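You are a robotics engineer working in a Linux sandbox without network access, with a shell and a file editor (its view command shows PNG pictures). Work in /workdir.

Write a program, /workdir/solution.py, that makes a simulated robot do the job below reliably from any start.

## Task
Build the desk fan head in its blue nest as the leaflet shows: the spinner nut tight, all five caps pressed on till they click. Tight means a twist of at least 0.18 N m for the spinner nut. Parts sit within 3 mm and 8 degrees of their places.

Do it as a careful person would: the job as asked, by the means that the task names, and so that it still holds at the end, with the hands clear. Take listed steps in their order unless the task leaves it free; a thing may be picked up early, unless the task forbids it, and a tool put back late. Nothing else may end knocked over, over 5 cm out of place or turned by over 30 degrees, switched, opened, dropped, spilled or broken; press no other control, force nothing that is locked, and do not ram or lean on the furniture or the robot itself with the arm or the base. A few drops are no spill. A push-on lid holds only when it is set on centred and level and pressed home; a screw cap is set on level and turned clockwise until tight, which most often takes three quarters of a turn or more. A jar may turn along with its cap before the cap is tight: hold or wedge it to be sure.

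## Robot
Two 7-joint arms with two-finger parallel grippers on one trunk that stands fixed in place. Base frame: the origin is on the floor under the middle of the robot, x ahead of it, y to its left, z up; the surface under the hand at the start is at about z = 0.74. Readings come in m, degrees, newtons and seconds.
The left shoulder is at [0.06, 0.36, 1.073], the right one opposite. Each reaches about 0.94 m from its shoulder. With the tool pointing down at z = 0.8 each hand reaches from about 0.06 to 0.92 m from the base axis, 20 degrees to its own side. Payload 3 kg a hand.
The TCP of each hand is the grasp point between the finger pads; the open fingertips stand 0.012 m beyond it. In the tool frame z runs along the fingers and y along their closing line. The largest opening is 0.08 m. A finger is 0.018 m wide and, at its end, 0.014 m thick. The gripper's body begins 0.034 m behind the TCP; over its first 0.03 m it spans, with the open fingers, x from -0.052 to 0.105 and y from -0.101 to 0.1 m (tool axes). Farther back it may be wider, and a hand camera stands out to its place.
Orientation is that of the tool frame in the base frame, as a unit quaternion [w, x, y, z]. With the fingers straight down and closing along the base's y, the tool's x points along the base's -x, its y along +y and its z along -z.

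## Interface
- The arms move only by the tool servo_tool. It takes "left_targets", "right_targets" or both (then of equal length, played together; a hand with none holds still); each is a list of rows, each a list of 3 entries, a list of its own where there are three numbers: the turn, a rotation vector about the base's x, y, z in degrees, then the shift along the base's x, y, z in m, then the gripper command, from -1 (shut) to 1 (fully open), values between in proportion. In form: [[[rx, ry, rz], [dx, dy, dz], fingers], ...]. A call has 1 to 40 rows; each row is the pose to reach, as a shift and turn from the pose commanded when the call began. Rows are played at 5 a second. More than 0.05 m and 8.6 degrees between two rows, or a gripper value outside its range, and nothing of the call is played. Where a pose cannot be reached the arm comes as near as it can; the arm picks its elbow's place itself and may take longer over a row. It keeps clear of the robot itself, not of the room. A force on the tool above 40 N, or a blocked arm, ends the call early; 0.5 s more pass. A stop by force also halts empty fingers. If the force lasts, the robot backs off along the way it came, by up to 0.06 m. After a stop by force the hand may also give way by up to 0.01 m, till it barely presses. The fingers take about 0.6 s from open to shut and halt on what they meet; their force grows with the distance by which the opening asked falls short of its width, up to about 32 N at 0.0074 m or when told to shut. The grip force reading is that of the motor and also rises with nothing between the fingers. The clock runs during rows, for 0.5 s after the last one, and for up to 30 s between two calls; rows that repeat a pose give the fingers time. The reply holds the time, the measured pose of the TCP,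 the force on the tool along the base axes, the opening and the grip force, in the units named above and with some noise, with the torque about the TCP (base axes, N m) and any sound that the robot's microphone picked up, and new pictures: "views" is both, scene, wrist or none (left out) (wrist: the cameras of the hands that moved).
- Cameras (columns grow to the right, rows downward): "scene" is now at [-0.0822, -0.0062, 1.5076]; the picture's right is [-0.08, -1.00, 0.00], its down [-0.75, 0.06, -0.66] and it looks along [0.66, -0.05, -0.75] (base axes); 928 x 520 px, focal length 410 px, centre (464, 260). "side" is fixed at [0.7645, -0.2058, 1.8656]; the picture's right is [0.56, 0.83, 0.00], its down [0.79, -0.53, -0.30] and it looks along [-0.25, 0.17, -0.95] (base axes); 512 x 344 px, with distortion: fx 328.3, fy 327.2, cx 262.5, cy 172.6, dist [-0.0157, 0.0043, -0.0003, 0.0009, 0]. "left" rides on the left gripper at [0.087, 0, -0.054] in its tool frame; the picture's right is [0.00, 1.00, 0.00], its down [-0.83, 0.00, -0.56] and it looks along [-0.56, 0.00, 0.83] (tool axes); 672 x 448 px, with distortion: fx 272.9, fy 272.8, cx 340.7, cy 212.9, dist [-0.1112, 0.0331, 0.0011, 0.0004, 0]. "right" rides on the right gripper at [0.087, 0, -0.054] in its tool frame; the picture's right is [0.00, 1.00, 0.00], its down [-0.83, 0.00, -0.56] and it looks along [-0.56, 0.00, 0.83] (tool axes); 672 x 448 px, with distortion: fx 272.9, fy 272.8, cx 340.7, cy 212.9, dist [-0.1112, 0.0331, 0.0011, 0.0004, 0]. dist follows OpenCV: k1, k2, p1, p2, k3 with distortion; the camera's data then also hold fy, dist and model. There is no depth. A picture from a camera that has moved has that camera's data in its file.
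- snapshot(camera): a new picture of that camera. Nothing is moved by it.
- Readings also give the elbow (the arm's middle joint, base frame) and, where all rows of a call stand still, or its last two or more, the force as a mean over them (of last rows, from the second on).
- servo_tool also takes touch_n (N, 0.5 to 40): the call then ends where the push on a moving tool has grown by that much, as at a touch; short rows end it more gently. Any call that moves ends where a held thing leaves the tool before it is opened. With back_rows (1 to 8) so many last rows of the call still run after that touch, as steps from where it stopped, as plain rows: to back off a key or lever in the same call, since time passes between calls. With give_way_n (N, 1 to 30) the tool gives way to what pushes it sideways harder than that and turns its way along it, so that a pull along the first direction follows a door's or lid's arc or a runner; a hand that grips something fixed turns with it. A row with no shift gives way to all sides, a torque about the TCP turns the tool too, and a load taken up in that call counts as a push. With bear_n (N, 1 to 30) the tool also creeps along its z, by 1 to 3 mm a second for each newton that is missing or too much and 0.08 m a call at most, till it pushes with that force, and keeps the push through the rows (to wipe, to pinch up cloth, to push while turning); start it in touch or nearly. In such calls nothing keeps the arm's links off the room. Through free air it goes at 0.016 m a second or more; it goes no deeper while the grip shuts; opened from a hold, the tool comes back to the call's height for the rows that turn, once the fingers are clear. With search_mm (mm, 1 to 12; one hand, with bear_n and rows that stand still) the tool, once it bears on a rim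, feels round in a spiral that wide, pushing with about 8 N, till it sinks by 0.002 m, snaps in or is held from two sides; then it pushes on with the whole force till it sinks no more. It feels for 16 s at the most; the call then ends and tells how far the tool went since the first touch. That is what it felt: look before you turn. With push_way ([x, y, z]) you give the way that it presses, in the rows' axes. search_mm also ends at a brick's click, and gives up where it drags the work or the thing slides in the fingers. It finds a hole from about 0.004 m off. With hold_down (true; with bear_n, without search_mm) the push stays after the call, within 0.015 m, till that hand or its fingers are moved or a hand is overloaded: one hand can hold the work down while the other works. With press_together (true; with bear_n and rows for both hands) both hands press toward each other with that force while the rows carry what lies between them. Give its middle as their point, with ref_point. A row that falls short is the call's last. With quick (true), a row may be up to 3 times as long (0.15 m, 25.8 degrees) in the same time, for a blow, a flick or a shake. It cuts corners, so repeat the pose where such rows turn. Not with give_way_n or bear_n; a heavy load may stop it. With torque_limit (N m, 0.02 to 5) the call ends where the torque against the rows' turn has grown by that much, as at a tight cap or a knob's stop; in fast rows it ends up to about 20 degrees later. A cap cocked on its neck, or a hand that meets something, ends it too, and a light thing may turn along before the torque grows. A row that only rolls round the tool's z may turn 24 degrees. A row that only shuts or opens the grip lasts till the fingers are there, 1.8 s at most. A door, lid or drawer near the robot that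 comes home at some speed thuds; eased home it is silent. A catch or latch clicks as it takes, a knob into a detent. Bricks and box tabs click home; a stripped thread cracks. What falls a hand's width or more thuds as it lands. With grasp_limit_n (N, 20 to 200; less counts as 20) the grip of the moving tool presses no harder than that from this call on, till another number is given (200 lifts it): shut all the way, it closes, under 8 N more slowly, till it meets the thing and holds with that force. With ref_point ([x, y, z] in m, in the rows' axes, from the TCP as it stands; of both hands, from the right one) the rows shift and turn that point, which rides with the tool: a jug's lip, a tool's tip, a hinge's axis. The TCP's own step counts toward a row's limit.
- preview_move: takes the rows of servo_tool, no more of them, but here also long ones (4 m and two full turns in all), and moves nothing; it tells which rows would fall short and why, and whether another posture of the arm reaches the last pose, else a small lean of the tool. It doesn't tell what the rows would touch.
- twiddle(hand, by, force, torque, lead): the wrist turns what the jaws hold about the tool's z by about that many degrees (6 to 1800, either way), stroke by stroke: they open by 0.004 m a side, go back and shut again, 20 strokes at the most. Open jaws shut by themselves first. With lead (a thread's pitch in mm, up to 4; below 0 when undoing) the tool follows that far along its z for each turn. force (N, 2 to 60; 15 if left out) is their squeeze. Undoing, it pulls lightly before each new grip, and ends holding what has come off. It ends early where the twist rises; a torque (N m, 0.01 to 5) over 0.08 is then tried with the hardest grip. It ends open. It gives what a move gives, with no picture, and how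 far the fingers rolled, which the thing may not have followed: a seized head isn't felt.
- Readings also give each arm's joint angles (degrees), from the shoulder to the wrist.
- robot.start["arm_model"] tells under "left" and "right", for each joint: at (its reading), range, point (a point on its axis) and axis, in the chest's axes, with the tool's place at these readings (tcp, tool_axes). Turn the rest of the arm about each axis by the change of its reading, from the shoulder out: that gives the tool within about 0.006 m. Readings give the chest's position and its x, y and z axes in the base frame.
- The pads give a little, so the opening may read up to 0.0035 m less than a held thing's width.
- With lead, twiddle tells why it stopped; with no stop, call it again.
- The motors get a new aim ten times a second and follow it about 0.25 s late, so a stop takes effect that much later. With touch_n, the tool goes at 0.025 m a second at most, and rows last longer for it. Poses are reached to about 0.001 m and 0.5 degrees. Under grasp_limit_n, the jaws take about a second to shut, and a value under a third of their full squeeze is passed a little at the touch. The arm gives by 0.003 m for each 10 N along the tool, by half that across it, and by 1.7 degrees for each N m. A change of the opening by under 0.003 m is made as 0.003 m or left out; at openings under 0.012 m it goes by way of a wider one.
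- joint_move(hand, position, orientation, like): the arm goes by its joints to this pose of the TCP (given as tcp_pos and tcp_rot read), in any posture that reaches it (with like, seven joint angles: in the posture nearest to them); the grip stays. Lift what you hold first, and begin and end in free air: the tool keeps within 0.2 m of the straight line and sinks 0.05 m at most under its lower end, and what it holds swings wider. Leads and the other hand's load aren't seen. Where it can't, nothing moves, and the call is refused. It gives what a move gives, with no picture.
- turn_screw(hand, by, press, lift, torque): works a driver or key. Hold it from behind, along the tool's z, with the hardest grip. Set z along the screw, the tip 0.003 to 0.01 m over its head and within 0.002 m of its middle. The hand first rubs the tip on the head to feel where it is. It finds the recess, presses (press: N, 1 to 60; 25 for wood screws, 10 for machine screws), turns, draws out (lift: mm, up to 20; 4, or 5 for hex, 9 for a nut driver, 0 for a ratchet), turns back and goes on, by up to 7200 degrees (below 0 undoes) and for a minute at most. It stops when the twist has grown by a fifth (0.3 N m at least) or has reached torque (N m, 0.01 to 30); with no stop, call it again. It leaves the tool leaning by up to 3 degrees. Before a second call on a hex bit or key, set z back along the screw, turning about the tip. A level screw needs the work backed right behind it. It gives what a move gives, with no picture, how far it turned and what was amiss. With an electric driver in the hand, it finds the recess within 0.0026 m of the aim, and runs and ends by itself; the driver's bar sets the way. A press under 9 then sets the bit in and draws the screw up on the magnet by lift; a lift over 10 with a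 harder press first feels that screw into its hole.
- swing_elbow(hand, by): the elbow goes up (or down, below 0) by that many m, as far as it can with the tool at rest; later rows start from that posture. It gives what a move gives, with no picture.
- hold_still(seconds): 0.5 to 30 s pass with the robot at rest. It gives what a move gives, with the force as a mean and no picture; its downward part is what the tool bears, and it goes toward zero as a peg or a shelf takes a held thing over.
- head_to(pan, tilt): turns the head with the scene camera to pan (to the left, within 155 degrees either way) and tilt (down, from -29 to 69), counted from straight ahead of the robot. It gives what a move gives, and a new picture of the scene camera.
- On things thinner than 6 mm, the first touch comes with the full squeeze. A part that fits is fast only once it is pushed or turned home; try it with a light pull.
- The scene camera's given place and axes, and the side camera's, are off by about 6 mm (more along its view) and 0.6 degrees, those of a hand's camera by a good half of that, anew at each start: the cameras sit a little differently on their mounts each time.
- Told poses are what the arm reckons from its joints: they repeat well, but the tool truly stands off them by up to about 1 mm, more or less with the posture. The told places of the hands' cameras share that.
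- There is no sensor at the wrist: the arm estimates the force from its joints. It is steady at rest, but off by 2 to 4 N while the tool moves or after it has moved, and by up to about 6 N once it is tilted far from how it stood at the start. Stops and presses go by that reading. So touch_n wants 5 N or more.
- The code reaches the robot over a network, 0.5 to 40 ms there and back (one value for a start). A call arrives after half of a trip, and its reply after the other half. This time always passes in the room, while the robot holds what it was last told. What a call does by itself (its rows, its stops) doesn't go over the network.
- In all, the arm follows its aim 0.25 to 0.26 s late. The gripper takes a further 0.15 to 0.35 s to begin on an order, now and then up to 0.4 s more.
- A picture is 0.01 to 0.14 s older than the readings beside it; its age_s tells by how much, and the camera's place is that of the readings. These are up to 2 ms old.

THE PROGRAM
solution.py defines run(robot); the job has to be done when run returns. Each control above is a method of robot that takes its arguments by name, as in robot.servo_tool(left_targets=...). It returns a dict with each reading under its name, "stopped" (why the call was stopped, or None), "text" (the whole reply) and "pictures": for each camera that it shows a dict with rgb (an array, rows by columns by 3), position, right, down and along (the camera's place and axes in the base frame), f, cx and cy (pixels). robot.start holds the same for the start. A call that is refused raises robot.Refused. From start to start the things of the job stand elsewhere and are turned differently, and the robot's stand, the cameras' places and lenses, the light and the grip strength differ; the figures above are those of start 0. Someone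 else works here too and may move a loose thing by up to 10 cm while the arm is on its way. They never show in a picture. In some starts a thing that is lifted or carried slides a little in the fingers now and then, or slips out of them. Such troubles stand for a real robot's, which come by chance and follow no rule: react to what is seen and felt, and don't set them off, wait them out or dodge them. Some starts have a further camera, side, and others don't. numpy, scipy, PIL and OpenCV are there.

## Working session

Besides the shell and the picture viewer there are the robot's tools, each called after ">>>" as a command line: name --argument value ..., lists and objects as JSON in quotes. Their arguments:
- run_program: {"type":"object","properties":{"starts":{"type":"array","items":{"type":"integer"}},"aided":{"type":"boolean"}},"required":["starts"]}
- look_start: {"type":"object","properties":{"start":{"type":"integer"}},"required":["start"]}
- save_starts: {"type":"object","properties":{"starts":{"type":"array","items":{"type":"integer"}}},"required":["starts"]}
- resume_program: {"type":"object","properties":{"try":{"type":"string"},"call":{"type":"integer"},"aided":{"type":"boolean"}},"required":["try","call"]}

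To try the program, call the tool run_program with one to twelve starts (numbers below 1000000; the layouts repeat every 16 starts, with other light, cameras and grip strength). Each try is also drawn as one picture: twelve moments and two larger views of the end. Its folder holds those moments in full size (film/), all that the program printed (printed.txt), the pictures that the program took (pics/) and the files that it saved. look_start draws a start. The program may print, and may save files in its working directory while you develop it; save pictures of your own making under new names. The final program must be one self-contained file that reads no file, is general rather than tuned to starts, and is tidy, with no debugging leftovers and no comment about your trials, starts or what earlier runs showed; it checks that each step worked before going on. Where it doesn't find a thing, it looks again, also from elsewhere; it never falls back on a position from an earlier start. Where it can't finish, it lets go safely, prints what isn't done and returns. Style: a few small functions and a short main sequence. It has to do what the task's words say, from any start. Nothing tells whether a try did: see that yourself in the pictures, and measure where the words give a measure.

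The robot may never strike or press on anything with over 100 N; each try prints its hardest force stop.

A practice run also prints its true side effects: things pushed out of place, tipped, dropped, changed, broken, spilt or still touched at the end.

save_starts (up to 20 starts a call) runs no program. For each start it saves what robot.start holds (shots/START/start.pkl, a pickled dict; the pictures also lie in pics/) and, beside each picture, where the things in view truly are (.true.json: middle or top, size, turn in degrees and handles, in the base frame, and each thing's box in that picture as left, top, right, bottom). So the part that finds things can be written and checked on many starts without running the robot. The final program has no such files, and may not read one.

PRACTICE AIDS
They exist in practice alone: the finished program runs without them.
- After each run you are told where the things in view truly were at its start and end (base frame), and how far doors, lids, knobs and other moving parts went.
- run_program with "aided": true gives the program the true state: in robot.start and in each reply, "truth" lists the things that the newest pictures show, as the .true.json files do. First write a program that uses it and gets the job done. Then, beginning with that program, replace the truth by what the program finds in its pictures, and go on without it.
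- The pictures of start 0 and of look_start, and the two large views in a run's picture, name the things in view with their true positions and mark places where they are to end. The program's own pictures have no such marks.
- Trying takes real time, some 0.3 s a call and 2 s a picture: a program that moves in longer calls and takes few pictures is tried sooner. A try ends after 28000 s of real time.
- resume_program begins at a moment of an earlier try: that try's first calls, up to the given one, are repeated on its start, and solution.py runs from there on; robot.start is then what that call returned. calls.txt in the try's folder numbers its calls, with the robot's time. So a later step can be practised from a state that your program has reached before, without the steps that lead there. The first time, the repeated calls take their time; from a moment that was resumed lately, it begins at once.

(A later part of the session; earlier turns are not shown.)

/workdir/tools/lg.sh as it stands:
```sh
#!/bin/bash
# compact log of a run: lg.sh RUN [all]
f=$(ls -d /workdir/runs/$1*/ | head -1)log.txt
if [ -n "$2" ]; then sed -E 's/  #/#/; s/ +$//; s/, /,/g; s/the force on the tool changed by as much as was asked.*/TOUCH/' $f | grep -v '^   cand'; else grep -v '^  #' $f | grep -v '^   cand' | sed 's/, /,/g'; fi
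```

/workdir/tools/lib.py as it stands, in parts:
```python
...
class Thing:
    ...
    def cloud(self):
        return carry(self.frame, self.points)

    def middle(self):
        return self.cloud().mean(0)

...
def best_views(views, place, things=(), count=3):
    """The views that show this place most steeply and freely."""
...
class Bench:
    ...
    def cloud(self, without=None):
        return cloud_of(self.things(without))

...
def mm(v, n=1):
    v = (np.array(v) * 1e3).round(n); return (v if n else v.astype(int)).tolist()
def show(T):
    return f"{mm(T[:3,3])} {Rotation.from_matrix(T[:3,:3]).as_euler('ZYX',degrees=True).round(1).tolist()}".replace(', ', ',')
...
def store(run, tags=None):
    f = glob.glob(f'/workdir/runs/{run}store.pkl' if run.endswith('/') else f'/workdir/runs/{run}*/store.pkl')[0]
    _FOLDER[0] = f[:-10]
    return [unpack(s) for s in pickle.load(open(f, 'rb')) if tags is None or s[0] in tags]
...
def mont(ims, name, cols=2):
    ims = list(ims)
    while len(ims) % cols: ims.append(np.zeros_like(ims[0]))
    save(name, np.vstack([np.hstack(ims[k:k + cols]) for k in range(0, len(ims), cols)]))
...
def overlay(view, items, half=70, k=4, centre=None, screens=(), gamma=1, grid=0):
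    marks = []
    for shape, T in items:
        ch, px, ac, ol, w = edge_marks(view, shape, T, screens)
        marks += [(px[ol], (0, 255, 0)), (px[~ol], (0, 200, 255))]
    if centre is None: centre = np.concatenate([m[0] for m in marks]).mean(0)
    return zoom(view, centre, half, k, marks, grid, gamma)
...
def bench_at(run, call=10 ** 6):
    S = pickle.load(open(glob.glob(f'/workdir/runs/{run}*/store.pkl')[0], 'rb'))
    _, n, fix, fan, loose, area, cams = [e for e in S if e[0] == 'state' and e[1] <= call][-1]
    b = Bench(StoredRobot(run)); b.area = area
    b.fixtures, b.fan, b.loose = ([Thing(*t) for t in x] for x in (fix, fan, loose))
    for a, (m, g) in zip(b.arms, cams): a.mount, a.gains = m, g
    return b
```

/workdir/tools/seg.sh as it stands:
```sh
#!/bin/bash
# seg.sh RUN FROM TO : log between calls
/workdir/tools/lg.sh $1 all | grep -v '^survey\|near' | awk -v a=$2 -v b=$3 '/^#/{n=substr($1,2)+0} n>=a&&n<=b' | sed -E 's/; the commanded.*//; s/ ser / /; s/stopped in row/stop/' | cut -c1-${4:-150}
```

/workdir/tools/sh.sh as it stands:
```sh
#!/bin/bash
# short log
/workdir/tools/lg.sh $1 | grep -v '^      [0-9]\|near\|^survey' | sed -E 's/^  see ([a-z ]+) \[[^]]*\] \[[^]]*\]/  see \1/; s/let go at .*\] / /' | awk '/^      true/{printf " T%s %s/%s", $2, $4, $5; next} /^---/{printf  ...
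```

>>> run_program --starts '[64,65,66,67,68,69,70,71,72,73,74,75]' --aided true

```text
start 64: the program ran to its end; ended at 1804 s after 1017 calls; force stops 0; side effects: none; picture: runs/052_start64/film.png
truly, at the start (base frame, m): spacer ring middle [0.434, -0.072, 0.744], turned -28.0 degrees; impeller hub middle [0.46, -0.312, 0.746], turned 11.0 degrees; fan blade middle [0.483, 0.357, 0.752], turned -51.0 degrees; fan blade middle [0.471, 0.265, 0.769], turned 0.0 degrees; fan blade middle [0.471, 0.215, 0.769], turned 0.0 degrees; fan blade middle [0.471, 0.165, 0.769], turned 0.0 degrees; fan blade middle [0.471, 0.115, 0.769], turned 0.0 degrees; fan blade middle [0.512, -0.211, 0.748], turned 132.0 degrees; clamp disc middle [0.484, -0.549, 0.744], turned -75.0 degrees; rim ring middle [0.705, 0.139, 0.755], turned -102.0 degrees; wire front guard middle [0.685, -0.282, 0.759], turned 89.0 degrees; spinner nut middle [0.468, -0.382, 0.748], turned -65.0 degrees; stud cap middle [0.548, 0.099, 0.747], turned -74.0 degrees; stud cap middle [0.404, -0.192, 0.747], turned 44.0 degrees; stud cap middle [0.484, -0.1, 0.747], turned 122.0 degrees; stud cap middle [0.56, -0.311, 0.747], turned 62.0 degrees
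truly, at the end (base frame, m): spacer ring middle [0.605, -0.07, 0.802], turned -133.0 degrees; impeller hub middle [0.605, -0.07, 0.813], turned -88.0 degrees; fan blade middle [0.567, -0.049, 0.826], turned 152.0 degrees; fan blade middle [0.643, -0.09, 0.826], turned -28.0 degrees; fan blade middle [0.604, -0.026, 0.826], turned 92.0 degrees; fan blade middle [0.568, -0.093, 0.826], turned -148.0 degrees; fan blade middle [0.642, -0.047, 0.826], turned 32.0 degrees; fan blade middle [0.607, -0.113, 0.826], turned -88.0 degrees; clamp disc middle [0.605, -0.07, 0.837], turned 74.0 degrees; rim ring middle [0.605, -0.07, 0.829], turned -180.0 degrees; wire front guard middle [0.606, -0.07, 0.863], turned -90.0 degrees; spinner nut middle [0.605, -0.07, 0.85], turned -53.0 degrees; stud cap middle [0.541, -0.134, 0.855], turned -163.0 degrees; stud cap middle [0.541, -0.006, 0.855], turned -19.0 degrees; stud cap middle [0.669, -0.134, 0.855], turned -107.0 degrees; stud cap middle [0.669, -0.006, 0.855], turned -66.0 degrees
the disc has slipped out of the fingers
the fan head is built

start 65: the program ran to its end; ended at 1303 s after 611 calls; force stops 26, the hardest at 82 N; side effects: none; picture: runs/052_start65/film.png
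truly, at the start (base frame, m): spacer ring middle [0.635, -0.235, 0.744], turned 126.0 degrees; impeller hub middle [0.752, -0.407, 0.746], turned 137.0 degrees; fan blade middle [0.621, 0.215, 0.769], turned 0.0 degrees; fan blade middle [0.715, 0.306, 0.748], turned -159.0 degrees; fan blade middle [0.546, -0.054, 0.746], turned 115.0 degrees; fan blade middle [0.685, 0.11, 0.748], turned -69.0 degrees; fan blade middle [0.705, 0.213, 0.748], turned 178.0 degrees; fan blade middle [0.745, -0.039, 0.748], turned -66.0 degrees; clamp disc middle [0.815, -0.603, 0.744], turned 159.0 degrees; rim ring middle [0.86, 0.105, 0.755], turned -93.0 degrees; wire front guard middle [0.909, -0.371, 0.759], turned -94.0 degrees; spinner nut middle [0.654, -0.66, 0.748], turned -158.0 degrees; stud cap middle [0.64, -0.15, 0.747], turned -42.0 degrees; stud cap middle [0.887, -0.171, 0.747], turned -71.0 degrees; stud cap middle [0.587, -0.178, 0.747], turned -46.0 degrees; stud cap middle [0.581, -0.363, 0.747], turned -15.0 degrees
truly, at the end (base frame, m): spacer ring middle [0.635, -0.235, 0.744], turned 126.0 degrees; impeller hub middle [0.752, -0.407, 0.746], turned 137.0 degrees; fan blade middle [0.621, 0.215, 0.769], turned 0.0 degrees; fan blade middle [0.715, 0.306, 0.748], turned -159.0 degrees; fan blade middle [0.546, -0.054, 0.746], turned 115.0 degrees; fan blade middle [0.685, 0.11, 0.748], turned -69.0 degrees; fan blade middle [0.705, 0.213, 0.748], turned 178.0 degrees; fan blade middle [0.745, -0.039, 0.748], turned -66.0 degrees; clamp disc middle [0.815, -0.603, 0.744], turned 159.0 degrees; rim ring middle [0.86, 0.105, 0.755], turned -93.0 degrees; wire front guard middle [0.909, -0.371, 0.759], turned -94.0 degrees; spinner nut middle [0.654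, -0.66, 0.748], turned -158.0 degrees; stud cap middle [0.64, -0.15, 0.747], turned -42.0 degrees; stud cap middle [0.887, -0.171, 0.747], turned -71.0 degrees; stud cap middle [0.587, -0.178, 0.747], turned -46.0 degrees; stud cap middle [0.581, -0.363, 0.747], turned -15.0 degrees
the back has slipped out of the fingers
the fingers met something beside the stud cap
the fingers met something beside the stud cap
the fingers met something beside the stud cap
the right hand did not get where it was to go
the right hand did not get where it was to go
the fingers met something beside the stud cap
the fingers met something beside the stud cap
the fingers met something beside the stud cap
the fingers met something beside the stud cap
the fingers met something beside the stud cap
the fingers met something beside the stud cap
the fingers met something beside the stud cap
the fingers met something beside the stud cap
not done: back, spacer, hub, blade, blade, blade, blade, blade, blade, disc, nut, ring, guard, stud cap, stud cap, stud cap, stud cap, centre cap

start 66: the program ran to its end; ended at 2069 s after 1163 calls; force stops 0; side effects: none; picture: runs/052_start66/film.png
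truly, at the start (base frame, m): spacer ring middle [0.556, -0.15, 0.744], turned -115.0 degrees; impeller hub middle [0.597, -0.374, 0.746], turned 89.0 degrees; fan blade middle [0.626, 0.227, 0.752], turned -164.0 degrees; fan blade middle [0.571, 0.165, 0.769], turned 0.0 degrees; fan blade middle [0.532, 0.312, 0.748], turned -102.0 degrees; fan blade middle [0.646, 0.167, 0.748], turned 71.0 degrees; fan blade middle [0.563, -0.318, 0.748], turned 180.0 degrees; fan blade middle [0.571, -0.035, 0.769], turned 0.0 degrees; clamp disc middle [0.735, -0.545, 0.744], turned 107.0 degrees; rim ring middle [0.781, 0.077, 0.755], turned 93.0 degrees; wire front guard middle [0.784, -0.376, 0.759], turned 92.0 degrees; spinner nut middle [0.507, -0.006, 0.748], turned -59.0 degrees; stud cap middle [0.636, -0.303, 0.747], turned 43.0 degrees; stud cap middle [0.523, -0.197, 0.747], turned -140.0 degrees; stud cap middle [0.56, -0.455, 0.747], turned -122.0 degrees; stud cap middle [0.574, -0.105, 0.747], turned 33.0 degrees
truly, at the end (base frame, m): spacer ring middle [0.705, -0.17, 0.802], turned 34.0 degrees; impeller hub middle [0.705, -0.17, 0.813], turned -91.0 degrees; fan blade middle [0.704, -0.214, 0.826], turned -91.0 degrees; fan blade middle [0.706, -0.127, 0.826], turned 89.0 degrees; fan blade middle [0.667, -0.191, 0.826], turned -151.0 degrees; fan blade middle [0.668, -0.148, 0.826], turned 149.0 degrees; fan blade middle [0.743, -0.15, 0.826], turned 29.0 degrees; fan blade middle [0.742, -0.192, 0.826], turned -31.0 degrees; clamp disc middle [0.705, -0.17, 0.837], turned 77.0 degrees; rim ring middle [0.705, -0.17, 0.829], turned -90.0 degrees; wire front guard middle [0.706, -0.171, 0.863], turned -90.0 degrees; spinner nut middle [0.705,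 -0.17, 0.85], turned 6.0 degrees; stud cap middle [0.641, -0.106, 0.855], turned 125.0 degrees; stud cap middle [0.64, -0.234, 0.855], turned -65.0 degrees; stud cap middle [0.768, -0.235, 0.855], turned 27.0 degrees; stud cap middle [0.769, -0.107, 0.855], turned 118.0 degrees
the fingers did not get hold of the blade
the fingers did not get hold of the blade
the fingers did not get hold of the blade
the disc is not where it was
the fan head is built

start 67: the program ran to its end; ended at 1768 s after 1027 calls; force stops 0; side effects: none; picture: runs/052_start67/film.png
truly, at the start (base frame, m): spacer ring middle [0.444, -0.475, 0.744], turned 142.0 degrees; impeller hub middle [0.469, -0.392, 0.746], turned -30.0 degrees; fan blade middle [0.453, 0.27, 0.75], turned -144.0 degrees; fan blade middle [0.419, -0.062, 0.748], turned 109.0 degrees; fan blade middle [0.471, 0.116, 0.769], turned 0.0 degrees; fan blade middle [0.471, 0.066, 0.769], turned 0.0 degrees; fan blade middle [0.657, 0.252, 0.748], turned 58.0 degrees; fan blade middle [0.468, -0.22, 0.748], turned -95.0 degrees; clamp disc middle [0.512, -0.538, 0.744], turned -172.0 degrees; rim ring middle [0.697, 0.04, 0.755], turned 170.0 degrees; wire front guard middle [0.714, -0.394, 0.759], turned -101.0 degrees; spinner nut middle [0.565, -0.402, 0.748], turned 70.0 degrees; stud cap middle [0.53, 0.088, 0.747], turned -50.0 degrees; stud cap middle [0.586, -0.335, 0.747], turned 172.0 degrees; stud cap middle [0.762, -0.194, 0.747], turned 176.0 degrees; stud cap middle [0.456, -0.525, 0.747], turned 94.0 degrees
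truly, at the end (base frame, m): spacer ring middle [0.606, -0.169, 0.802], turned 142.0 degrees; impeller hub middle [0.605, -0.17, 0.813], turned -31.0 degrees; fan blade middle [0.643, -0.148, 0.826], turned 29.0 degrees; fan blade middle [0.567, -0.191, 0.826], turned -151.0 degrees; fan blade middle [0.643, -0.192, 0.826], turned -30.0 degrees; fan blade middle [0.568, -0.148, 0.826], turned 150.0 degrees; fan blade middle [0.606, -0.126, 0.826], turned 89.0 degrees; fan blade middle [0.605, -0.213, 0.826], turned -91.0 degrees; clamp disc middle [0.605, -0.169, 0.837], turned -132.0 degrees; rim ring middle [0.605, -0.17, 0.829], turned -91.0 degrees; wire front guard middle [0.606, -0.17, 0.863], turned 89.0 degrees; spinner nut middle [0.605, -0.17, 0.85], turned 65.0 degrees; stud cap middle [0.54, -0.233, 0.855], turned -21.0 degrees; stud cap middle [0.67, -0.107, 0.855], turned 157.0 degrees; stud cap middle [0.542, -0.105, 0.855], turned 141.0 degrees; stud cap middle [0.668, -0.235, 0.855], turned -78.0 degrees
the fan head is built

start 68: the program ran to its end; ended at 2332 s after 1329 calls; force stops 0; side effects: none; picture: runs/052_start68/film.png
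truly, at the start (base frame, m): spacer ring middle [0.597, 0.057, 0.744], turned -155.0 degrees; impeller hub middle [0.592, -0.527, 0.746], turned -142.0 degrees; fan blade middle [0.515, 0.304, 0.751], turned -117.0 degrees; fan blade middle [0.654, 0.359, 0.748], turned -118.0 degrees; fan blade middle [0.466, -0.092, 0.748], turned -95.0 degrees; fan blade middle [0.483, 0.455, 0.748], turned -44.0 degrees; fan blade middle [0.463, 0.129, 0.76], turned 95.0 degrees; fan blade middle [0.608, 0.066, 0.751], turned -37.0 degrees; clamp disc middle [0.418, -0.197, 0.744], turned 66.0 degrees; rim ring middle [0.674, 0.193, 0.755], turned -88.0 degrees; wire front guard middle [0.812, -0.359, 0.759], turned 94.0 degrees; spinner nut middle [0.451, -0.334, 0.748], turned 70.0 degrees; stud cap middle [0.671, -0.193, 0.747], turned -121.0 degrees; stud cap middle [0.49, -0.154, 0.747], turned 18.0 degrees; stud cap middle [0.527, -0.246, 0.747], turned 165.0 degrees; stud cap middle [0.522, -0.206, 0.747], turned -14.0 degrees
truly, at the end (base frame, m): spacer ring middle [0.606, -0.07, 0.802], turned 99.0 degrees; impeller hub middle [0.605, -0.07, 0.813], turned -90.0 degrees; fan blade middle [0.568, -0.091, 0.826], turned -150.0 degrees; fan blade middle [0.643, -0.091, 0.826], turned -30.0 degrees; fan blade middle [0.605, -0.113, 0.826], turned -90.0 degrees; fan blade middle [0.568, -0.048, 0.826], turned 150.0 degrees; fan blade middle [0.643, -0.048, 0.826], turned 30.0 degrees; fan blade middle [0.605, -0.026, 0.826], turned 89.0 degrees; clamp disc middle [0.605, -0.07, 0.837], turned 78.0 degrees; rim ring middle [0.605, -0.07, 0.829], turned -180.0 degrees; wire front guard middle [0.605, -0.07, 0.863], turned -90.0 degrees; spinner nut middle [0.605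, -0.07, 0.85], turned -23.0 degrees; stud cap middle [0.542, -0.134, 0.855], turned -165.0 degrees; stud cap middle [0.669, -0.006, 0.855], turned 3.0 degrees; stud cap middle [0.541, -0.006, 0.855], turned 75.0 degrees; stud cap middle [0.669, -0.134, 0.855], turned 48.0 degrees
no spacer can be taken
the guard is not where it was
the fan head is built

start 69: the program ran to its end; ended at 3616 s after 1891 calls; force stops 1, the hardest at 50 N; side effects: fh blade3 on the floor; picture: runs/052_start69/film.png
truly, at the start (base frame, m): spacer ring middle [0.831, -0.278, 0.744], turned -15.0 degrees; impeller hub middle [0.615, -0.323, 0.746], turned -101.0 degrees; fan blade middle [0.713, 0.325, 0.748], turned -96.0 degrees; fan blade middle [0.726, 0.031, 0.748], turned -56.0 degrees; fan blade middle [0.833, 0.021, 0.748], turned 12.0 degrees; fan blade middle [0.553, 0.018, 0.748], turned -83.0 degrees; fan blade middle [0.621, 0.066, 0.769], turned 0.0 degrees; fan blade middle [0.697, -0.299, 0.748], turned 99.0 degrees; clamp disc middle [0.621, -0.608, 0.744], turned 169.0 degrees; rim ring middle [0.789, 0.183, 0.755], turned -178.0 degrees; wire front guard middle [0.837, -0.491, 0.759], turned 42.0 degrees; spinner nut middle [0.879, -0.104, 0.748], turned -83.0 degrees; stud cap middle [0.605, -0.165, 0.747], turned 158.0 degrees; stud cap middle [0.596, -0.253, 0.747], turned -45.0 degrees; stud cap middle [0.561, -0.165, 0.747], turned 2.0 degrees; stud cap middle [0.714, -0.244, 0.747], turned 114.0 degrees
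truly, at the end (base frame, m): spacer ring middle [0.669, -0.401, 0.794], turned -122.0 degrees; impeller hub middle [0.779, -0.681, 0.746], turned -66.0 degrees; fan blade middle [0.761, -0.641, 0.759], turned 114.0 degrees; fan blade middle [0.753, -0.716, 0.759], turned -126.0 degrees; fan blade middle [0.797, -0.72, 0.759], turned -66.0 degrees; fan blade middle [1.197, -0.604, 0.007], turned -145.0 degrees; fan blade middle [0.822, -0.684, 0.759], turned -6.0 degrees; fan blade middle [0.804, -0.645, 0.759], turned 54.0 degrees; clamp disc middle [0.621, -0.608, 0.744], turned 169.0 degrees; rim ring middle [0.789, 0.183, 0.755], turned -178.0 degrees; wire front guard middle [0.837, -0.491, 0.759], turned 42.0 degrees; spinner nut middle [0.686, -0.525, 0.748], turned -129.0 degrees; stud cap middle [0.605, -0.165, 0.747], turned 158.0 degrees; stud cap middle [0.596, -0.253, 0.747], turned -45.0 degrees; stud cap middle [0.561, -0.165, 0.747], turned 2.0 degrees; stud cap middle [0.714, -0.244, 0.747], turned 114.0 degrees
the spacer has slipped out of the fingers
the fingers did not get hold of the blade
the fingers did not get hold of the blade
the back is not where it was
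no blade can be taken
no blade can be taken
no blade can be taken
no blade can be taken
the back has slipped out of the fingers
no hub can be taken
no hub can be taken
no hub can be taken
the right hand did not get where it was to go
no hub can be taken
no hub can be taken
not done: back, spacer, hub, blade, blade, blade, blade, blade, blade, disc, nut, ring, guard, stud cap, stud cap, stud cap, stud cap, centre cap

start 70: the program ran to its end; ended at 2175 s after 1241 calls; force stops 3, the hardest at 45 N; side effects: none; picture: runs/052_start70/film.png
truly, at the start (base frame, m): spacer ring middle [0.798, 0.057, 0.744], turned 112.0 degrees; impeller hub middle [0.474, -0.122, 0.746], turned -5.0 degrees; fan blade middle [0.472, 0.348, 0.754], turned -103.0 degrees; fan blade middle [0.538, 0.284, 0.757], turned -37.0 degrees; fan blade middle [0.513, 0.488, 0.748], turned 117.0 degrees; fan blade middle [0.521, 0.216, 0.769], turned 0.0 degrees; fan blade middle [0.521, 0.166, 0.769], turned 0.0 degrees; fan blade middle [0.506, 0.082, 0.75], turned -10.0 degrees; clamp disc middle [0.519, -0.327, 0.744], turned -114.0 degrees; rim ring middle [0.747, 0.298, 0.755], turned 78.0 degrees; wire front guard middle [0.741, -0.304, 0.759], turned -82.0 degrees; spinner nut middle [0.768, -0.146, 0.748], turned -153.0 degrees; stud cap middle [0.549, -0.132, 0.747], turned 48.0 degrees; stud cap middle [0.588, -0.314, 0.747], turned -123.0 degrees; stud cap middle [0.453, 0.176, 0.747], turned -8.0 degrees; stud cap middle [0.676, -0.182, 0.747], turned -44.0 degrees
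truly, at the end (base frame, m): spacer ring middle [0.655, -0.019, 0.802], turned -62.0 degrees; impeller hub middle [0.655, -0.02, 0.813], turned 151.0 degrees; fan blade middle [0.617, 0.001, 0.826], turned 151.0 degrees; fan blade middle [0.692, -0.041, 0.826], turned -29.0 degrees; fan blade middle [0.656, -0.063, 0.826], turned -89.0 degrees; fan blade middle [0.692, 0.002, 0.826], turned 31.0 degrees; fan blade middle [0.618, -0.043, 0.826], turned -149.0 degrees; fan blade middle [0.653, 0.023, 0.826], turned 91.0 degrees; clamp disc middle [0.655, -0.02, 0.837], turned 107.0 degrees; rim ring middle [0.655, -0.02, 0.829], turned 0.0 degrees; wire front guard middle [0.655, -0.02, 0.863], turned -89.0 degrees; spinner nut middle [0.655, -0.02, 0.85], turned 151.0 degrees; stud cap middle [0.719, -0.084, 0.855], turned 109.0 degrees; stud cap middle [0.591, -0.084, 0.855], turned -2.0 degrees; stud cap middle [0.719, 0.044, 0.855], turned -127.0 degrees; stud cap middle [0.591, 0.044, 0.855], turned -146.0 degrees
the blade is jammed under the fingers
the blade is jammed under the fingers
the stud cap has slipped out of the fingers
the fan head is built

start 71: the program ran to its end; ended at 2069 s after 1172 calls; force stops 2, the hardest at 111 N; side effects: none; picture: runs/052_start71/film.png
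truly, at the start (base frame, m): spacer ring middle [0.485, -0.063, 0.744], turned -121.0 degrees; impeller hub middle [0.515, -0.494, 0.746], turned 0.0 degrees; fan blade middle [0.539, 0.315, 0.748], turned -25.0 degrees; fan blade middle [0.495, 0.459, 0.748], turned 51.0 degrees; fan blade middle [0.4, 0.032, 0.748], turned 108.0 degrees; fan blade middle [0.471, 0.165, 0.769], turned 0.0 degrees; fan blade middle [0.57, 0.099, 0.748], turned -130.0 degrees; fan blade middle [0.78, -0.079, 0.748], turned -134.0 degrees; clamp disc middle [0.503, -0.294, 0.744], turned 98.0 degrees; rim ring middle [0.698, 0.244, 0.755], turned 90.0 degrees; wire front guard middle [0.715, -0.394, 0.759], turned 61.0 degrees; spinner nut middle [0.814, -0.175, 0.748], turned -164.0 degrees; stud cap middle [0.668, -0.21, 0.747], turned 157.0 degrees; stud cap middle [0.473, -0.386, 0.747], turned -4.0 degrees; stud cap middle [0.762, -0.133, 0.747], turned -142.0 degrees; stud cap middle [0.496, -0.237, 0.747], turned -93.0 degrees
truly, at the end (base frame, m): spacer ring middle [0.605, -0.07, 0.802], turned 45.0 degrees; impeller hub middle [0.605, -0.07, 0.813], turned -150.0 degrees; fan blade middle [0.605, -0.113, 0.826], turned -90.0 degrees; fan blade middle [0.568, -0.092, 0.826], turned -150.0 degrees; fan blade middle [0.568, -0.048, 0.826], turned 148.0 degrees; fan blade middle [0.643, -0.092, 0.826], turned -30.0 degrees; fan blade middle [0.605, -0.027, 0.826], turned 90.0 degrees; fan blade middle [0.643, -0.049, 0.826], turned 30.0 degrees; clamp disc middle [0.606, -0.07, 0.837], turned 149.0 degrees; rim ring middle [0.605, -0.069, 0.829], turned 0.0 degrees; wire front guard middle [0.605, -0.069, 0.863], turned -90.0 degrees; spinner nut middle [0.605, -0.07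, 0.85], turned -83.0 degrees; stud cap middle [0.669, -0.006, 0.855], turned 102.0 degrees; stud cap middle [0.541, -0.006, 0.855], turned 132.0 degrees; stud cap middle [0.669, -0.134, 0.855], turned 35.0 degrees; stud cap middle [0.541, -0.134, 0.855], turned -131.0 degrees
the blade is jammed under the fingers
the blade is jammed under the fingers
the fan head is built

start 72: the program ran to its end; ended at 2564 s after 1430 calls; force stops 1, the hardest at 48 N; side effects: none; picture: runs/052_start72/film.png
truly, at the start (base frame, m): spacer ring middle [0.443, -0.329, 0.744], turned 170.0 degrees; impeller hub middle [0.515, -0.556, 0.746], turned 169.0 degrees; fan blade middle [0.495, 0.29, 0.756], turned -16.0 degrees; fan blade middle [0.483, 0.416, 0.748], turned -54.0 degrees; fan blade middle [0.618, 0.346, 0.748], turned -147.0 degrees; fan blade middle [0.632, 0.296, 0.748], turned -7.0 degrees; fan blade middle [0.465, -0.13, 0.748], turned -15.0 degrees; fan blade middle [0.472, 0.065, 0.769], turned 0.0 degrees; clamp disc middle [0.625, -0.225, 0.744], turned 150.0 degrees; rim ring middle [0.662, 0.138, 0.755], turned 20.0 degrees; wire front guard middle [0.686, -0.399, 0.759], turned -174.0 degrees; spinner nut middle [0.779, -0.22, 0.748], turned 177.0 degrees; stud cap middle [0.45, -0.054, 0.747], turned 45.0 degrees; stud cap middle [0.477, -0.286, 0.747], turned -114.0 degrees; stud cap middle [0.526, 0.14, 0.747], turned -129.0 degrees; stud cap middle [0.513, -0.341, 0.747], turned 17.0 degrees
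truly, at the end (base frame, m): spacer ring middle [0.653, 0.279, 0.794], turned 27.0 degrees; impeller hub middle [0.653, 0.279, 0.805], turned -96.0 degrees; fan blade middle [0.616, 0.301, 0.818], turned 151.0 degrees; fan blade middle [0.649, 0.236, 0.818], turned -96.0 degrees; fan blade middle [0.658, 0.322, 0.818], turned 83.0 degrees; fan blade middle [0.614, 0.261, 0.818], turned -156.0 degrees; fan blade middle [0.692, 0.296, 0.818], turned 24.0 degrees; fan blade middle [0.688, 0.254, 0.818], turned -36.0 degrees; clamp disc middle [0.653, 0.279, 0.829], turned -84.0 degrees; rim ring middle [0.663, 0.27, 0.834], turned -9.0 degrees; wire front guard middle [0.686, -0.399, 0.759], turned -174.0 degrees; spinner nut middle [0.653, 0.279, 0.842], turned -92.0 degrees; stud cap middle [0.45, -0.054, 0.747], turned 45.0 degrees; stud cap middle [0.477, -0.286, 0.747], turned -114.0 degrees; stud cap middle [0.526, 0.14, 0.747], turned -129.0 degrees; stud cap middle [0.513, -0.341, 0.747], turned 17.0 degrees
the hub has slipped out of the fingers
the fingers did not get hold of the blade
the ring is not on its seat
no ring can be taken
no ring can be taken
no ring can be taken
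no ring can be taken
no ring can be taken
no ring can be taken
the back has slipped out of the fingers
the left hand did not get where it was to go
the left hand did not get where it was to go
the left hand did not get where it was to go
the left hand did not get where it was to go
the left hand did not get where it was to go
the left hand did not get where it was to go
not done: back, spacer, hub, blade, blade, blade, blade, blade, blade, disc, nut, ring, guard, stud cap, stud cap, stud cap, stud cap, centre cap

start 73: the program ran to its end; ended at 1923 s after 1066 calls; force stops 0; side effects: none; picture: runs/052_start73/film.png
truly, at the start (base frame, m): spacer ring middle [0.583, -0.256, 0.744], turned 87.0 degrees; impeller hub middle [0.548, -0.319, 0.746], turned -20.0 degrees; fan blade middle [0.537, 0.507, 0.748], turned -112.0 degrees; fan blade middle [0.521, 0.315, 0.769], turned 0.0 degrees; fan blade middle [0.462, 0.223, 0.749], turned -94.0 degrees; fan blade middle [0.799, 0.092, 0.748], turned -128.0 degrees; fan blade middle [0.573, 0.161, 0.751], turned -133.0 degrees; fan blade middle [0.497, -0.026, 0.748], turned -3.0 degrees; clamp disc middle [0.735, -0.487, 0.744], turned 7.0 degrees; rim ring middle [0.729, 0.32, 0.755], turned -111.0 degrees; wire front guard middle [0.716, -0.296, 0.759], turned -78.0 degrees; spinner nut middle [0.679, 0.126, 0.748], turned -130.0 degrees; stud cap middle [0.515, -0.088, 0.747], turned 74.0 degrees; stud cap middle [0.568, -0.188, 0.747], turned -15.0 degrees; stud cap middle [0.58, -0.141, 0.747], turned 73.0 degrees; stud cap middle [0.474, -0.415, 0.747], turned -73.0 degrees
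truly, at the end (base frame, m): spacer ring middle [0.656, -0.02, 0.802], turned -90.0 degrees; impeller hub middle [0.656, -0.02, 0.813], turned -92.0 degrees; fan blade middle [0.694, 0.001, 0.826], turned 28.0 degrees; fan blade middle [0.654, -0.064, 0.826], turned -92.0 degrees; fan blade middle [0.657, 0.023, 0.826], turned 88.0 degrees; fan blade middle [0.634, 0.471, 0.769], turned -130.0 degrees; fan blade middle [0.693, -0.043, 0.826], turned -32.0 degrees; fan blade middle [0.619, 0.003, 0.826], turned 148.0 degrees; clamp disc middle [0.735, -0.487, 0.744], turned 7.0 degrees; rim ring middle [0.729, 0.32, 0.755], turned -111.0 degrees; wire front guard middle [0.716, -0.296, 0.759], turned -78.0 degrees; spinner nut middle [0.679, 0.126, 0.748], turned -130.0 degrees; stud cap middle [0.515, -0.088, 0.747], turned 74.0 degrees; stud cap middle [0.568, -0.188, 0.747], turned -15.0 degrees; stud cap middle [0.58, -0.141, 0.747], turned 73.0 degrees; stud cap middle [0.474, -0.415, 0.747], turned -73.0 degrees
the fingers did not get hold of the blade
the blade is jammed under the fingers
the blade is not where it was put
the left hand did not get where it was to go
the left hand did not get where it was to go
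the left hand did not get where it was to go
the left hand did not get where it was to go
the left hand did not get where it was to go
the left hand did not get where it was to go
the left hand did not get where it was to go
the left hand did not get where it was to go
the left hand did not get where it was to go
the left hand did not get where it was to go
the left hand did not get where it was to go
the left hand did not get where it was to go
not done: blade, disc, nut, ring, guard, stud cap, stud cap, stud cap, stud cap, centre cap

start 74: the program ran to its end; ended at 1835 s after 1040 calls; force stops 0; side effects: none; picture: runs/052_start74/film.png
truly, at the start (base frame, m): spacer ring middle [0.793, -0.048, 0.744], turned -33.0 degrees; impeller hub middle [0.738, -0.511, 0.746], turned -85.0 degrees; fan blade middle [0.522, 0.315, 0.769], turned 0.0 degrees; fan blade middle [0.644, 0.063, 0.748], turned -17.0 degrees; fan blade middle [0.521, 0.215, 0.769], turned 0.0 degrees; fan blade middle [0.613, 0.356, 0.748], turned -62.0 degrees; fan blade middle [0.504, 0.385, 0.748], turned -3.0 degrees; fan blade middle [0.522, 0.065, 0.769], turned 0.0 degrees; clamp disc middle [0.553, -0.406, 0.744], turned -170.0 degrees; rim ring middle [0.728, 0.207, 0.755], turned -87.0 degrees; wire front guard middle [0.724, -0.345, 0.759], turned -83.0 degrees; spinner nut middle [0.478, -0.515, 0.748], turned 171.0 degrees; stud cap middle [0.598, 0.214, 0.747], turned 106.0 degrees; stud cap middle [0.506, -0.337, 0.747], turned 94.0 degrees; stud cap middle [0.758, 0.044, 0.747], turned -140.0 degrees; stud cap middle [0.568, -0.491, 0.747], turned -168.0 degrees
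truly, at the end (base frame, m): spacer ring middle [0.655, -0.07, 0.802], turned -137.0 degrees; impeller hub middle [0.655, -0.07, 0.813], turned -151.0 degrees; fan blade middle [0.655, -0.113, 0.826], turned -90.0 degrees; fan blade middle [0.618, -0.091, 0.826], turned -150.0 degrees; fan blade middle [0.617, -0.048, 0.826], turned 149.0 degrees; fan blade middle [0.692, -0.092, 0.826], turned -31.0 degrees; fan blade middle [0.655, -0.027, 0.826], turned 90.0 degrees; fan blade middle [0.693, -0.049, 0.826], turned 30.0 degrees; clamp disc middle [0.655, -0.07, 0.837], turned -10.0 degrees; rim ring middle [0.655, -0.07, 0.829], turned -90.0 degrees; wire front guard middle [0.655, -0.069, 0.863], turned 90.0 degrees; spinner nut middle [0.655, -0.07, 0.85], turned -14.0 degrees; stud cap middle [0.591, -0.134, 0.855], turned 89.0 degrees; stud cap middle [0.591, -0.006, 0.855], turned -134.0 degrees; stud cap middle [0.719, -0.134, 0.855], turned -77.0 degrees; stud cap middle [0.719, -0.006, 0.855], turned -98.0 degrees
the fan head is built

start 75: the program ran to its end; ended at 2110 s after 1190 calls; force stops 0; side effects: none; picture: runs/052_start75/film.png
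truly, at the start (base frame, m): spacer ring middle [0.447, -0.516, 0.744], turned -80.0 degrees; impeller hub middle [0.439, -0.321, 0.746], turned 50.0 degrees; fan blade middle [0.421, 0.265, 0.769], turned 0.0 degrees; fan blade middle [0.421, 0.215, 0.769], turned 0.0 degrees; fan blade middle [0.497, 0.239, 0.748], turned -96.0 degrees; fan blade middle [0.399, 0.4, 0.748], turned 76.0 degrees; fan blade middle [0.446, 0.085, 0.756], turned 154.0 degrees; fan blade middle [0.61, 0.316, 0.748], turned 136.0 degrees; clamp disc middle [0.422, -0.591, 0.744], turned -110.0 degrees; rim ring middle [0.639, 0.138, 0.755], turned -85.0 degrees; wire front guard middle [0.652, -0.419, 0.759], turned 114.0 degrees; spinner nut middle [0.444, -0.429, 0.748], turned 123.0 degrees; stud cap middle [0.708, -0.19, 0.747], turned -176.0 degrees; stud cap middle [0.383, -0.077, 0.747], turned -70.0 degrees; stud cap middle [0.495, -0.422, 0.747], turned -38.0 degrees; stud cap middle [0.445, -0.122, 0.747], turned 141.0 degrees
truly, at the end (base frame, m): spacer ring middle [0.555, -0.12, 0.802], turned -64.0 degrees; impeller hub middle [0.556, -0.12, 0.813], turned -30.0 degrees; fan blade middle [0.593, -0.142, 0.826], turned -30.0 degrees; fan blade middle [0.556, -0.077, 0.826], turned 90.0 degrees; fan blade middle [0.518, -0.142, 0.826], turned -150.0 degrees; fan blade middle [0.518, -0.098, 0.826], turned 150.0 degrees; fan blade middle [0.556, -0.163, 0.826], turned -90.0 degrees; fan blade middle [0.594, -0.099, 0.826], turned 30.0 degrees; clamp disc middle [0.556, -0.12, 0.837], turned 7.0 degrees; rim ring middle [0.556, -0.12, 0.829], turned -180.0 degrees; wire front guard middle [0.556, -0.12, 0.863], turned 0.0 degrees; spinner nut middle [0.555, -0.12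, 0.85], turned 4.0 degrees; stud cap middle [0.619, -0.056, 0.855], turned 50.0 degrees; stud cap middle [0.619, -0.184, 0.855], turned -71.0 degrees; stud cap middle [0.491, -0.184, 0.855], turned 22.0 degrees; stud cap middle [0.491, -0.056, 0.855], turned -51.0 degrees
the fingers did not get hold of the blade
the blade cannot be set in as it is held
the fan head is built
```

```bash
cd /workdir; for s in 69 70 71 72; do f=runs/052_start$s/log.txt; for n in $(grep 'passed its' $f | awk '{print substr($1,2)}'); do echo "== $s $n"; awk -v n=$n '/^TAKE/{t=$0} /^  see/{s=$0} $1=="#"n{print t; print s; exit}' $f | cut -c1-170; tools/seg.sh 052_start$s $((n-1)) $((n+1)) 170; done; done | sed 's/the force on the tool passed its//; s/(the readings.*//'; python3 tools/s6.py 052 | sed 's/fingers did not get hold of/NOHOLD/; s/blade has slipped out of th/SLIP/; s/_start/_/' | grep -v ' ok '
```

```text
== 69 1713
TAKE blade right 5.4 any_grips None [692.2,-393.2,831.5] [-151.3,12.0,-180.0]
  see blade [-0.3,-0.1,0.1] [-0.1,0.5,0.5] 0.78 0.76 3 [649.6,-397.8,810.0] [148.7,1.9,-0.4]
#1713 r t3223 p[706.6,-367.8,899.8] F[-0.5,-2.4,-1.2] w19.2  stop 5 (right hand):  limit at 50 N 
FAILED the right hand did not get where it was to go
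#1714 r t3224 p[706.9,-366.5,915.4] F[-0.6,-1.8,-1.8] w19.2
== 70 258
TAKE blade left 2.1 root_grips hub [508.4,115.1,778.4] [179.8,-1.9,-179.7]
  see blade [-0.8,0.2,0.4] [0.0,-0.0,-0.4] 0.81 0.89 3 [498.0,115.3,761.6] [-0.2,1.8,-0.8]
#257 l t430 p[508.0,115.7,778.4] F[0.3,0.6,1.1] w19.5 {'touch_n': 7}
#258 l t431 p[507.9,115.2,779.2] F[-0.4,1.5,0.1] w12.1 {'grasp_limit_n': 20} stop 1 (left hand):  limit at 40 N 
#259 l t432 p[507.9,115.2,779.1] F[-0.5,1.5,0.2] w11.2 {'grasp_limit_n': 200}
  shut 11.2 [9.2,13.7]
== 70 495
TAKE blade left 0.4 <lambda> rack [615.5,417.1,754.2] [-154.9,0.0,180.0]
  see blade [0.7,-0.8,-0.2] [0.2,0.0,0.1] 0.79 0.72 3 [611.0,411.9,749.5] [25.2,16.9,-44.3]
#494 l t835 p[617.1,416.2,754.6] F[-0.3,-1.1,-1.6] w32.2 {'touch_n': 7}
#495 l t836 p[617.8,416.4,755.3] F[0.8,-1.2,-1.8] w12.1 {'grasp_limit_n': 20} stop 1 (left hand):  limit at 40 N 
#496 l t837 p[617.3,416.4,755.1] F[0.4,-1.1,-1.5] w12.1 {'grasp_limit_n': 200}
  shut 12.1 [10.0,13.0]
  load blade [0.6,-0.8,2.8] [-7.9,-7.3,45.3] 0.66 w 12.1 tcp [6.0,0.1,4.0] [-179.5,6.0,-179.8]
      true [-0.3,-0.2,0.4] tilt 6 6
== 70 585
TAKE blade left 5.4 <lambda> None [535.9,278.6,768.3] [-6.5,0.0,180.0]
  see blade [0.2,-0.3,0.6] [0.1,0.5,0.8] 0.8 0.82 3 [514.2,293.2,751.6] [-36.9,-3.5,-65.6]
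#584 l t978 p[536.3,278.5,768.9] F[2.4,1.5,-1.6] w46.5 {'touch_n': 7}
#585 l t980 p[537.9,279.2,774.2] F[4.1,1.8,1.1] w7.4 {'grasp_limit_n': 20} stop 1 (left hand):  limit at 45 N 
FAILED the blade is jammed under the fingers
#586 l t981 p[537.4,279.0,771.7] F[1.4,0.0,0.1] w17.7
== 71 441
TAKE blade right 1.9 any_grips None [411.7,11.9,760.0] [-72.5,0.0,180.0]
  see blade [-1.0,0.4,-0.7] [0.6,-0.2,-0.3] 0.78 0.76 3 [414.6,11.8,745.7] [107.8,-2.1,-79.4]
#440 r t735 p[412.6,11.2,759.9] F[1.0,1.2,0.7] w32.2 {'touch_n': 7}
#441 r t736 p[412.8,11.4,760.9] F[0.7,0.1,2.6] w23.0 {'grasp_limit_n': 20} stop 1 (right hand):  limit at 40 N 
#442 r t737 p[411.9,11.6,766.4] F[-0.2,0.1,2.5] w5.5 {'grasp_limit_n': 200} stop 1 (right hand):  limit at 111 N 
FAILED the blade is jammed under the fingers
== 71 442
TAKE blade right 1.9 any_grips None [411.7,11.9,760.0] [-72.5,0.0,180.0]
  see blade [-1.0,0.4,-0.7] [0.6,-0.2,-0.3] 0.78 0.76 3 [414.6,11.8,745.7] [107.8,-2.1,-79.4]
#441 r t736 p[412.8,11.4,760.9] F[0.7,0.1,2.6] w23.0 {'grasp_limit_n': 20} stop 1 (right hand):  limit at 40 N 
#442 r t737 p[411.9,11.6,766.4] F[-0.2,0.1,2.5] w5.5 {'grasp_limit_n': 200} stop 1 (right hand):  limit at 111 N 
FAILED the blade is jammed under the fingers
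#443 r t739 p[412.9,11.9,763.6] F[-0.6,-0.3,3.3] w16.1
== 72 1311
TAKE back left 0.1 setting_grips nest [654.6,277.2,856.7] [15.3,-0.0,-180.0]
  see back [0.4,-1.6,-5.0] [0.0,-0.0,0.0] 0.62 0.71 3 [655.0,275.6,732.4] [0.4,-0.0,0.0]
#1311 l t2356 p[704.7,256.9,866.4] F[-2.5,-0.9,0.1] w80.1  stop 4 (left hand):  limit at 48 N 
FAILED the left hand did not get where it was to go
#1312 l t2357 p[704.6,258.4,882.9] F[-1.1,-0.2,0.9] w80.1
052_73 #685   up-0.93 z 14 ag0.7 136/136 pad[3,0,3] y[-0.0,0.7,0.7] lean24 exp23 got12 dz0.0 blade is not where it was p
```

```bash
cd /workdir; tools/seg.sh 052_start73 688 750 190 | grep -v '^      [0-9]' | sed 's/the force on the tool passed its//; s/(the readings.*//' | awk 'NR<32 || NR>44'; tools/sh.sh 052_start73 | tail -12 | cut -c1-200
```

```text
#689 l t1144 p[846.3,74.9,771.5] F[-0.9,-0.9,-1.5] w11.5
#690 l t1146 p[845.8,75.5,989.9] F[0.5,0.3,-3.2] w11.5
PUT blade [637.2,475.2,765.1] [-163.0,-46.6,-162.4]
#691 joi l t1149 p[636.7,391.3,989.8] F[1.0,-0.5,-2.2] w11.5
#692 l t1151 p[636.9,391.2,930.4] F[0.8,-0.1,0.1] w11.5
#693 l t1156 p[637.0,390.7,817.9] F[0.4,0.7,-2.4] w11.5 {'touch_n': 10}
#694 l t1158 p[636.7,475.0,818.0] F[1.4,-0.1,0.3] w11.5
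#695 l t1159 p[636.9,475.2,815.5] F[1.4,-0.1,1.4] w11.5 {'touch_n': 10}
#696 l t1162 p[637.2,475.6,764.5] F[1.5,0.2,-0.9] w11.5 {'touch_n': 6}
  short 0.4
#697 l t1164 p[637.2,475.6,764.5] F[1.8,0.1,-1.0] w21.5
#698 l t1165 p[637.2,475.5,775.9] F[1.9,0.1,-1.5] w21.5
#699 l t1166 p[637.5,475.3,806.3] F[1.5,-0.9,-1.4] w21.5
      true [-13.4,-4.2,-1.7] tilt 90 91
FAILED the blade is not where it was put
#701 l t1168 p[637.0,475.3,821.1] F[0.2,-2.0,-0.5] w21.5
#702 l t1170 p[637.0,475.4,989.9] F[-0.6,-1.5,-0.4] w21.5
#703 joi l t1175 p[492.8,367.6,1020.2] F[0.6,-0.2,-1.2] w21.5
#705 joi l t1177 p[540.3,134.3,1020.3] F[2.0,-0.6,-2.1] w21.5
#707 joi l t1179 p[808.4,136.2,1020.3] F[0.1,-1.1,-2.3] w21.5
#709 joi l t1181 p[758.8,360.1,1019.8] F[-1.2,-0.4,-0.9] w21.5
#711 joi l t1185 p[299.5,600.2,1050.2] F[0.8,-1.6,-1.5] w21.5
#712 joi r t1189 p[538.2,-514.7,1020.5] F[2.1,0.2,3.3] w16.3
#714 joi r t1191 p[543.4,-325.6,1020.2] F[2.0,0.2,3.1] w16.3
#716 joi r t1193 p[538.5,-128.6,1020.1] F[2.0,0.5,3.8] w16.3
#718 joi r t1195 p[757.2,-128.9,1019.8] F[2.6,-1.0,3.3] w16.3
#720 joi r t1196 p[759.6,-293.3,1019.9] F[1.6,-0.1,3.6] w16.3
#722 joi r t1198 p[773.9,-519.2,1020.5] F[1.1,0.6,1.9] w16.3
--- call 723 t 1198
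TAKE blade left 27.9 any_grips None [638.3,474.7,753.6] [-98.6,0.0,-180.0]
#724 l t1211 p[299.9,600.3,1050.1] F[-0.3,-0.9,-0.5] w29.5
#741 joi l t1248 p[300.0,599.9,1049.7] F[-0.6,-1.4,-2.4] w29.5
#742 joi r t1252 p[515.8,-519.5,1020.4] F[1.1,-0.7,4.1] w16.3
#744 joi r t1254 p[535.6,-331.9,1020.5] F[1.7,0.0,3.8] w16.3
#746 joi r t1256 p[497.2,-76.8,1020.2] F[2.3,-0.3,3.7] w16.3
#748 joi r t1258 p[772.5,-122.2,1020.6] F[2.7,0.7,3.9] w16.3
#750 joi r t1260 p[755.0,-339.8,1020.1] F[2.4,0.0,2.7] w16.3
FAILED the left hand did not get where it was to go
#935 |TAKE blade left 0.2 any None lean 0.0
FAILED the left hand did not get where it was to go
#965 |TAKE blade left 27.5 any None lean 0.0
FAILED the left hand did not get where it was to go
#995 |TAKE blade left 27.0 any None lean 0.0
FAILED the left hand did not get where it was to go
#1026 |TAKE blade left 27.8 any None lean 0.0
FAILED the left hand did not get where it was to go
#1056 |TAKE blade left 0.4 any None lean 0.0
FAILED the left hand did not get where it was to go
cpu 254 calls 1066 t 1923
```

```bash
cd /workdir; tools/seg.sh 052_start73 724 731 220; grep TAKE runs/052_start73/log.txt | tail -12; cat > tmp/t1.py <<'EOF'
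import sys; sys.path.insert(0,'/workdir/tools')
from lib import *
_,k,views,F=store('052_start73',['put'])[-1]
b=bench_at('052_start73',723); B=[t for t in b.loose if t.kind=='blade'][0]; print(show(B.frame), mm(B.cloud().max(0)))
v=[e for e in store('052_start73',['survey']) if e[1][0].call>700][0][1]
mont([overlay(views[0],[(B.shape,B.frame)],60,4)]+[overlay(x,[(B.shape,B.frame)],60,4) for x in best_views(v,B.middle())[:2]],'a.png',3)
EOF
python3 tmp/t1.py
```

```text
#724 l t1211 p[299.9,600.3,1050.1] F[-0.3,-0.9,-0.5] w29.5
#725 joi r t1216 p[299.2,-600.1,1050.7] F[1.3,-0.5,3.0] w16.3
#726 joi l t1219 p[638.4,474.4,990.5] F[0.4,-0.9,-1.1] w29.5
#727 l t1220 p[638.4,474.5,929.8] F[-0.7,-0.7,-0.5] w29.5
#728 l t1226 p[638.9,474.8,809.7] F[-0.7,-0.7,2.1] w29.5 {'touch_n': 10} stop 27 (left hand): TOUCH
#729 l t1227 p[637.8,474.6,809.5] F[-0.3,-0.8,5.0] w29.5
#730 l t1228 p[637.0,474.4,809.6] F[0.0,-0.6,3.2] w29.5
FAILED the left hand did not get where it was to go
#731 l t1229 p[637.4,474.1,823.6] F[0.9,0.1,-0.5] w29.5
TAKE blade left 27.9 any_grips None [638.3,474.7,753.6] [-98.6,0.0,-180.0]
TAKE blade left 27.3 any_grips None [639.3,474.7,753.6] [-100.9,0.0,-180.0]
TAKE blade left 0.8 any_grips None [638.7,474.3,753.6] [63.6,0.0,180.0]
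TAKE blade left 27.5 any_grips None [638.5,474.6,753.6] [-113.6,0.0,-180.0]
TAKE blade left 0.1 any_grips None [638.2,475.5,753.6] [63.4,0.0,180.0]
TAKE blade left 27.7 any_grips None [637.8,475.3,753.6] [84.3,0.0,180.0]
TAKE blade left 27.7 any_grips None [638.0,474.7,753.6] [-99.1,0.0,-180.0]
TAKE blade left 0.2 any_grips None [638.1,474.8,753.6] [-117.2,0.0,-180.0]
TAKE blade left 27.5 any_grips None [638.1,475.3,753.6] [-105.3,0.0,-180.0]
TAKE blade left 27.0 any_grips None [637.6,475.2,753.6] [67.8,0.0,180.0]
TAKE blade left 27.8 any_grips None [636.7,475.2,753.6] [81.1,0.0,-180.0]
TAKE blade left 0.4 any_grips None [637.2,475.3,753.6] [68.8,0.0,-180.0]
[641.7,477.7,744.1] [-98.6,-89.0,147.9] [658.5, 487.4, 797.0]
```

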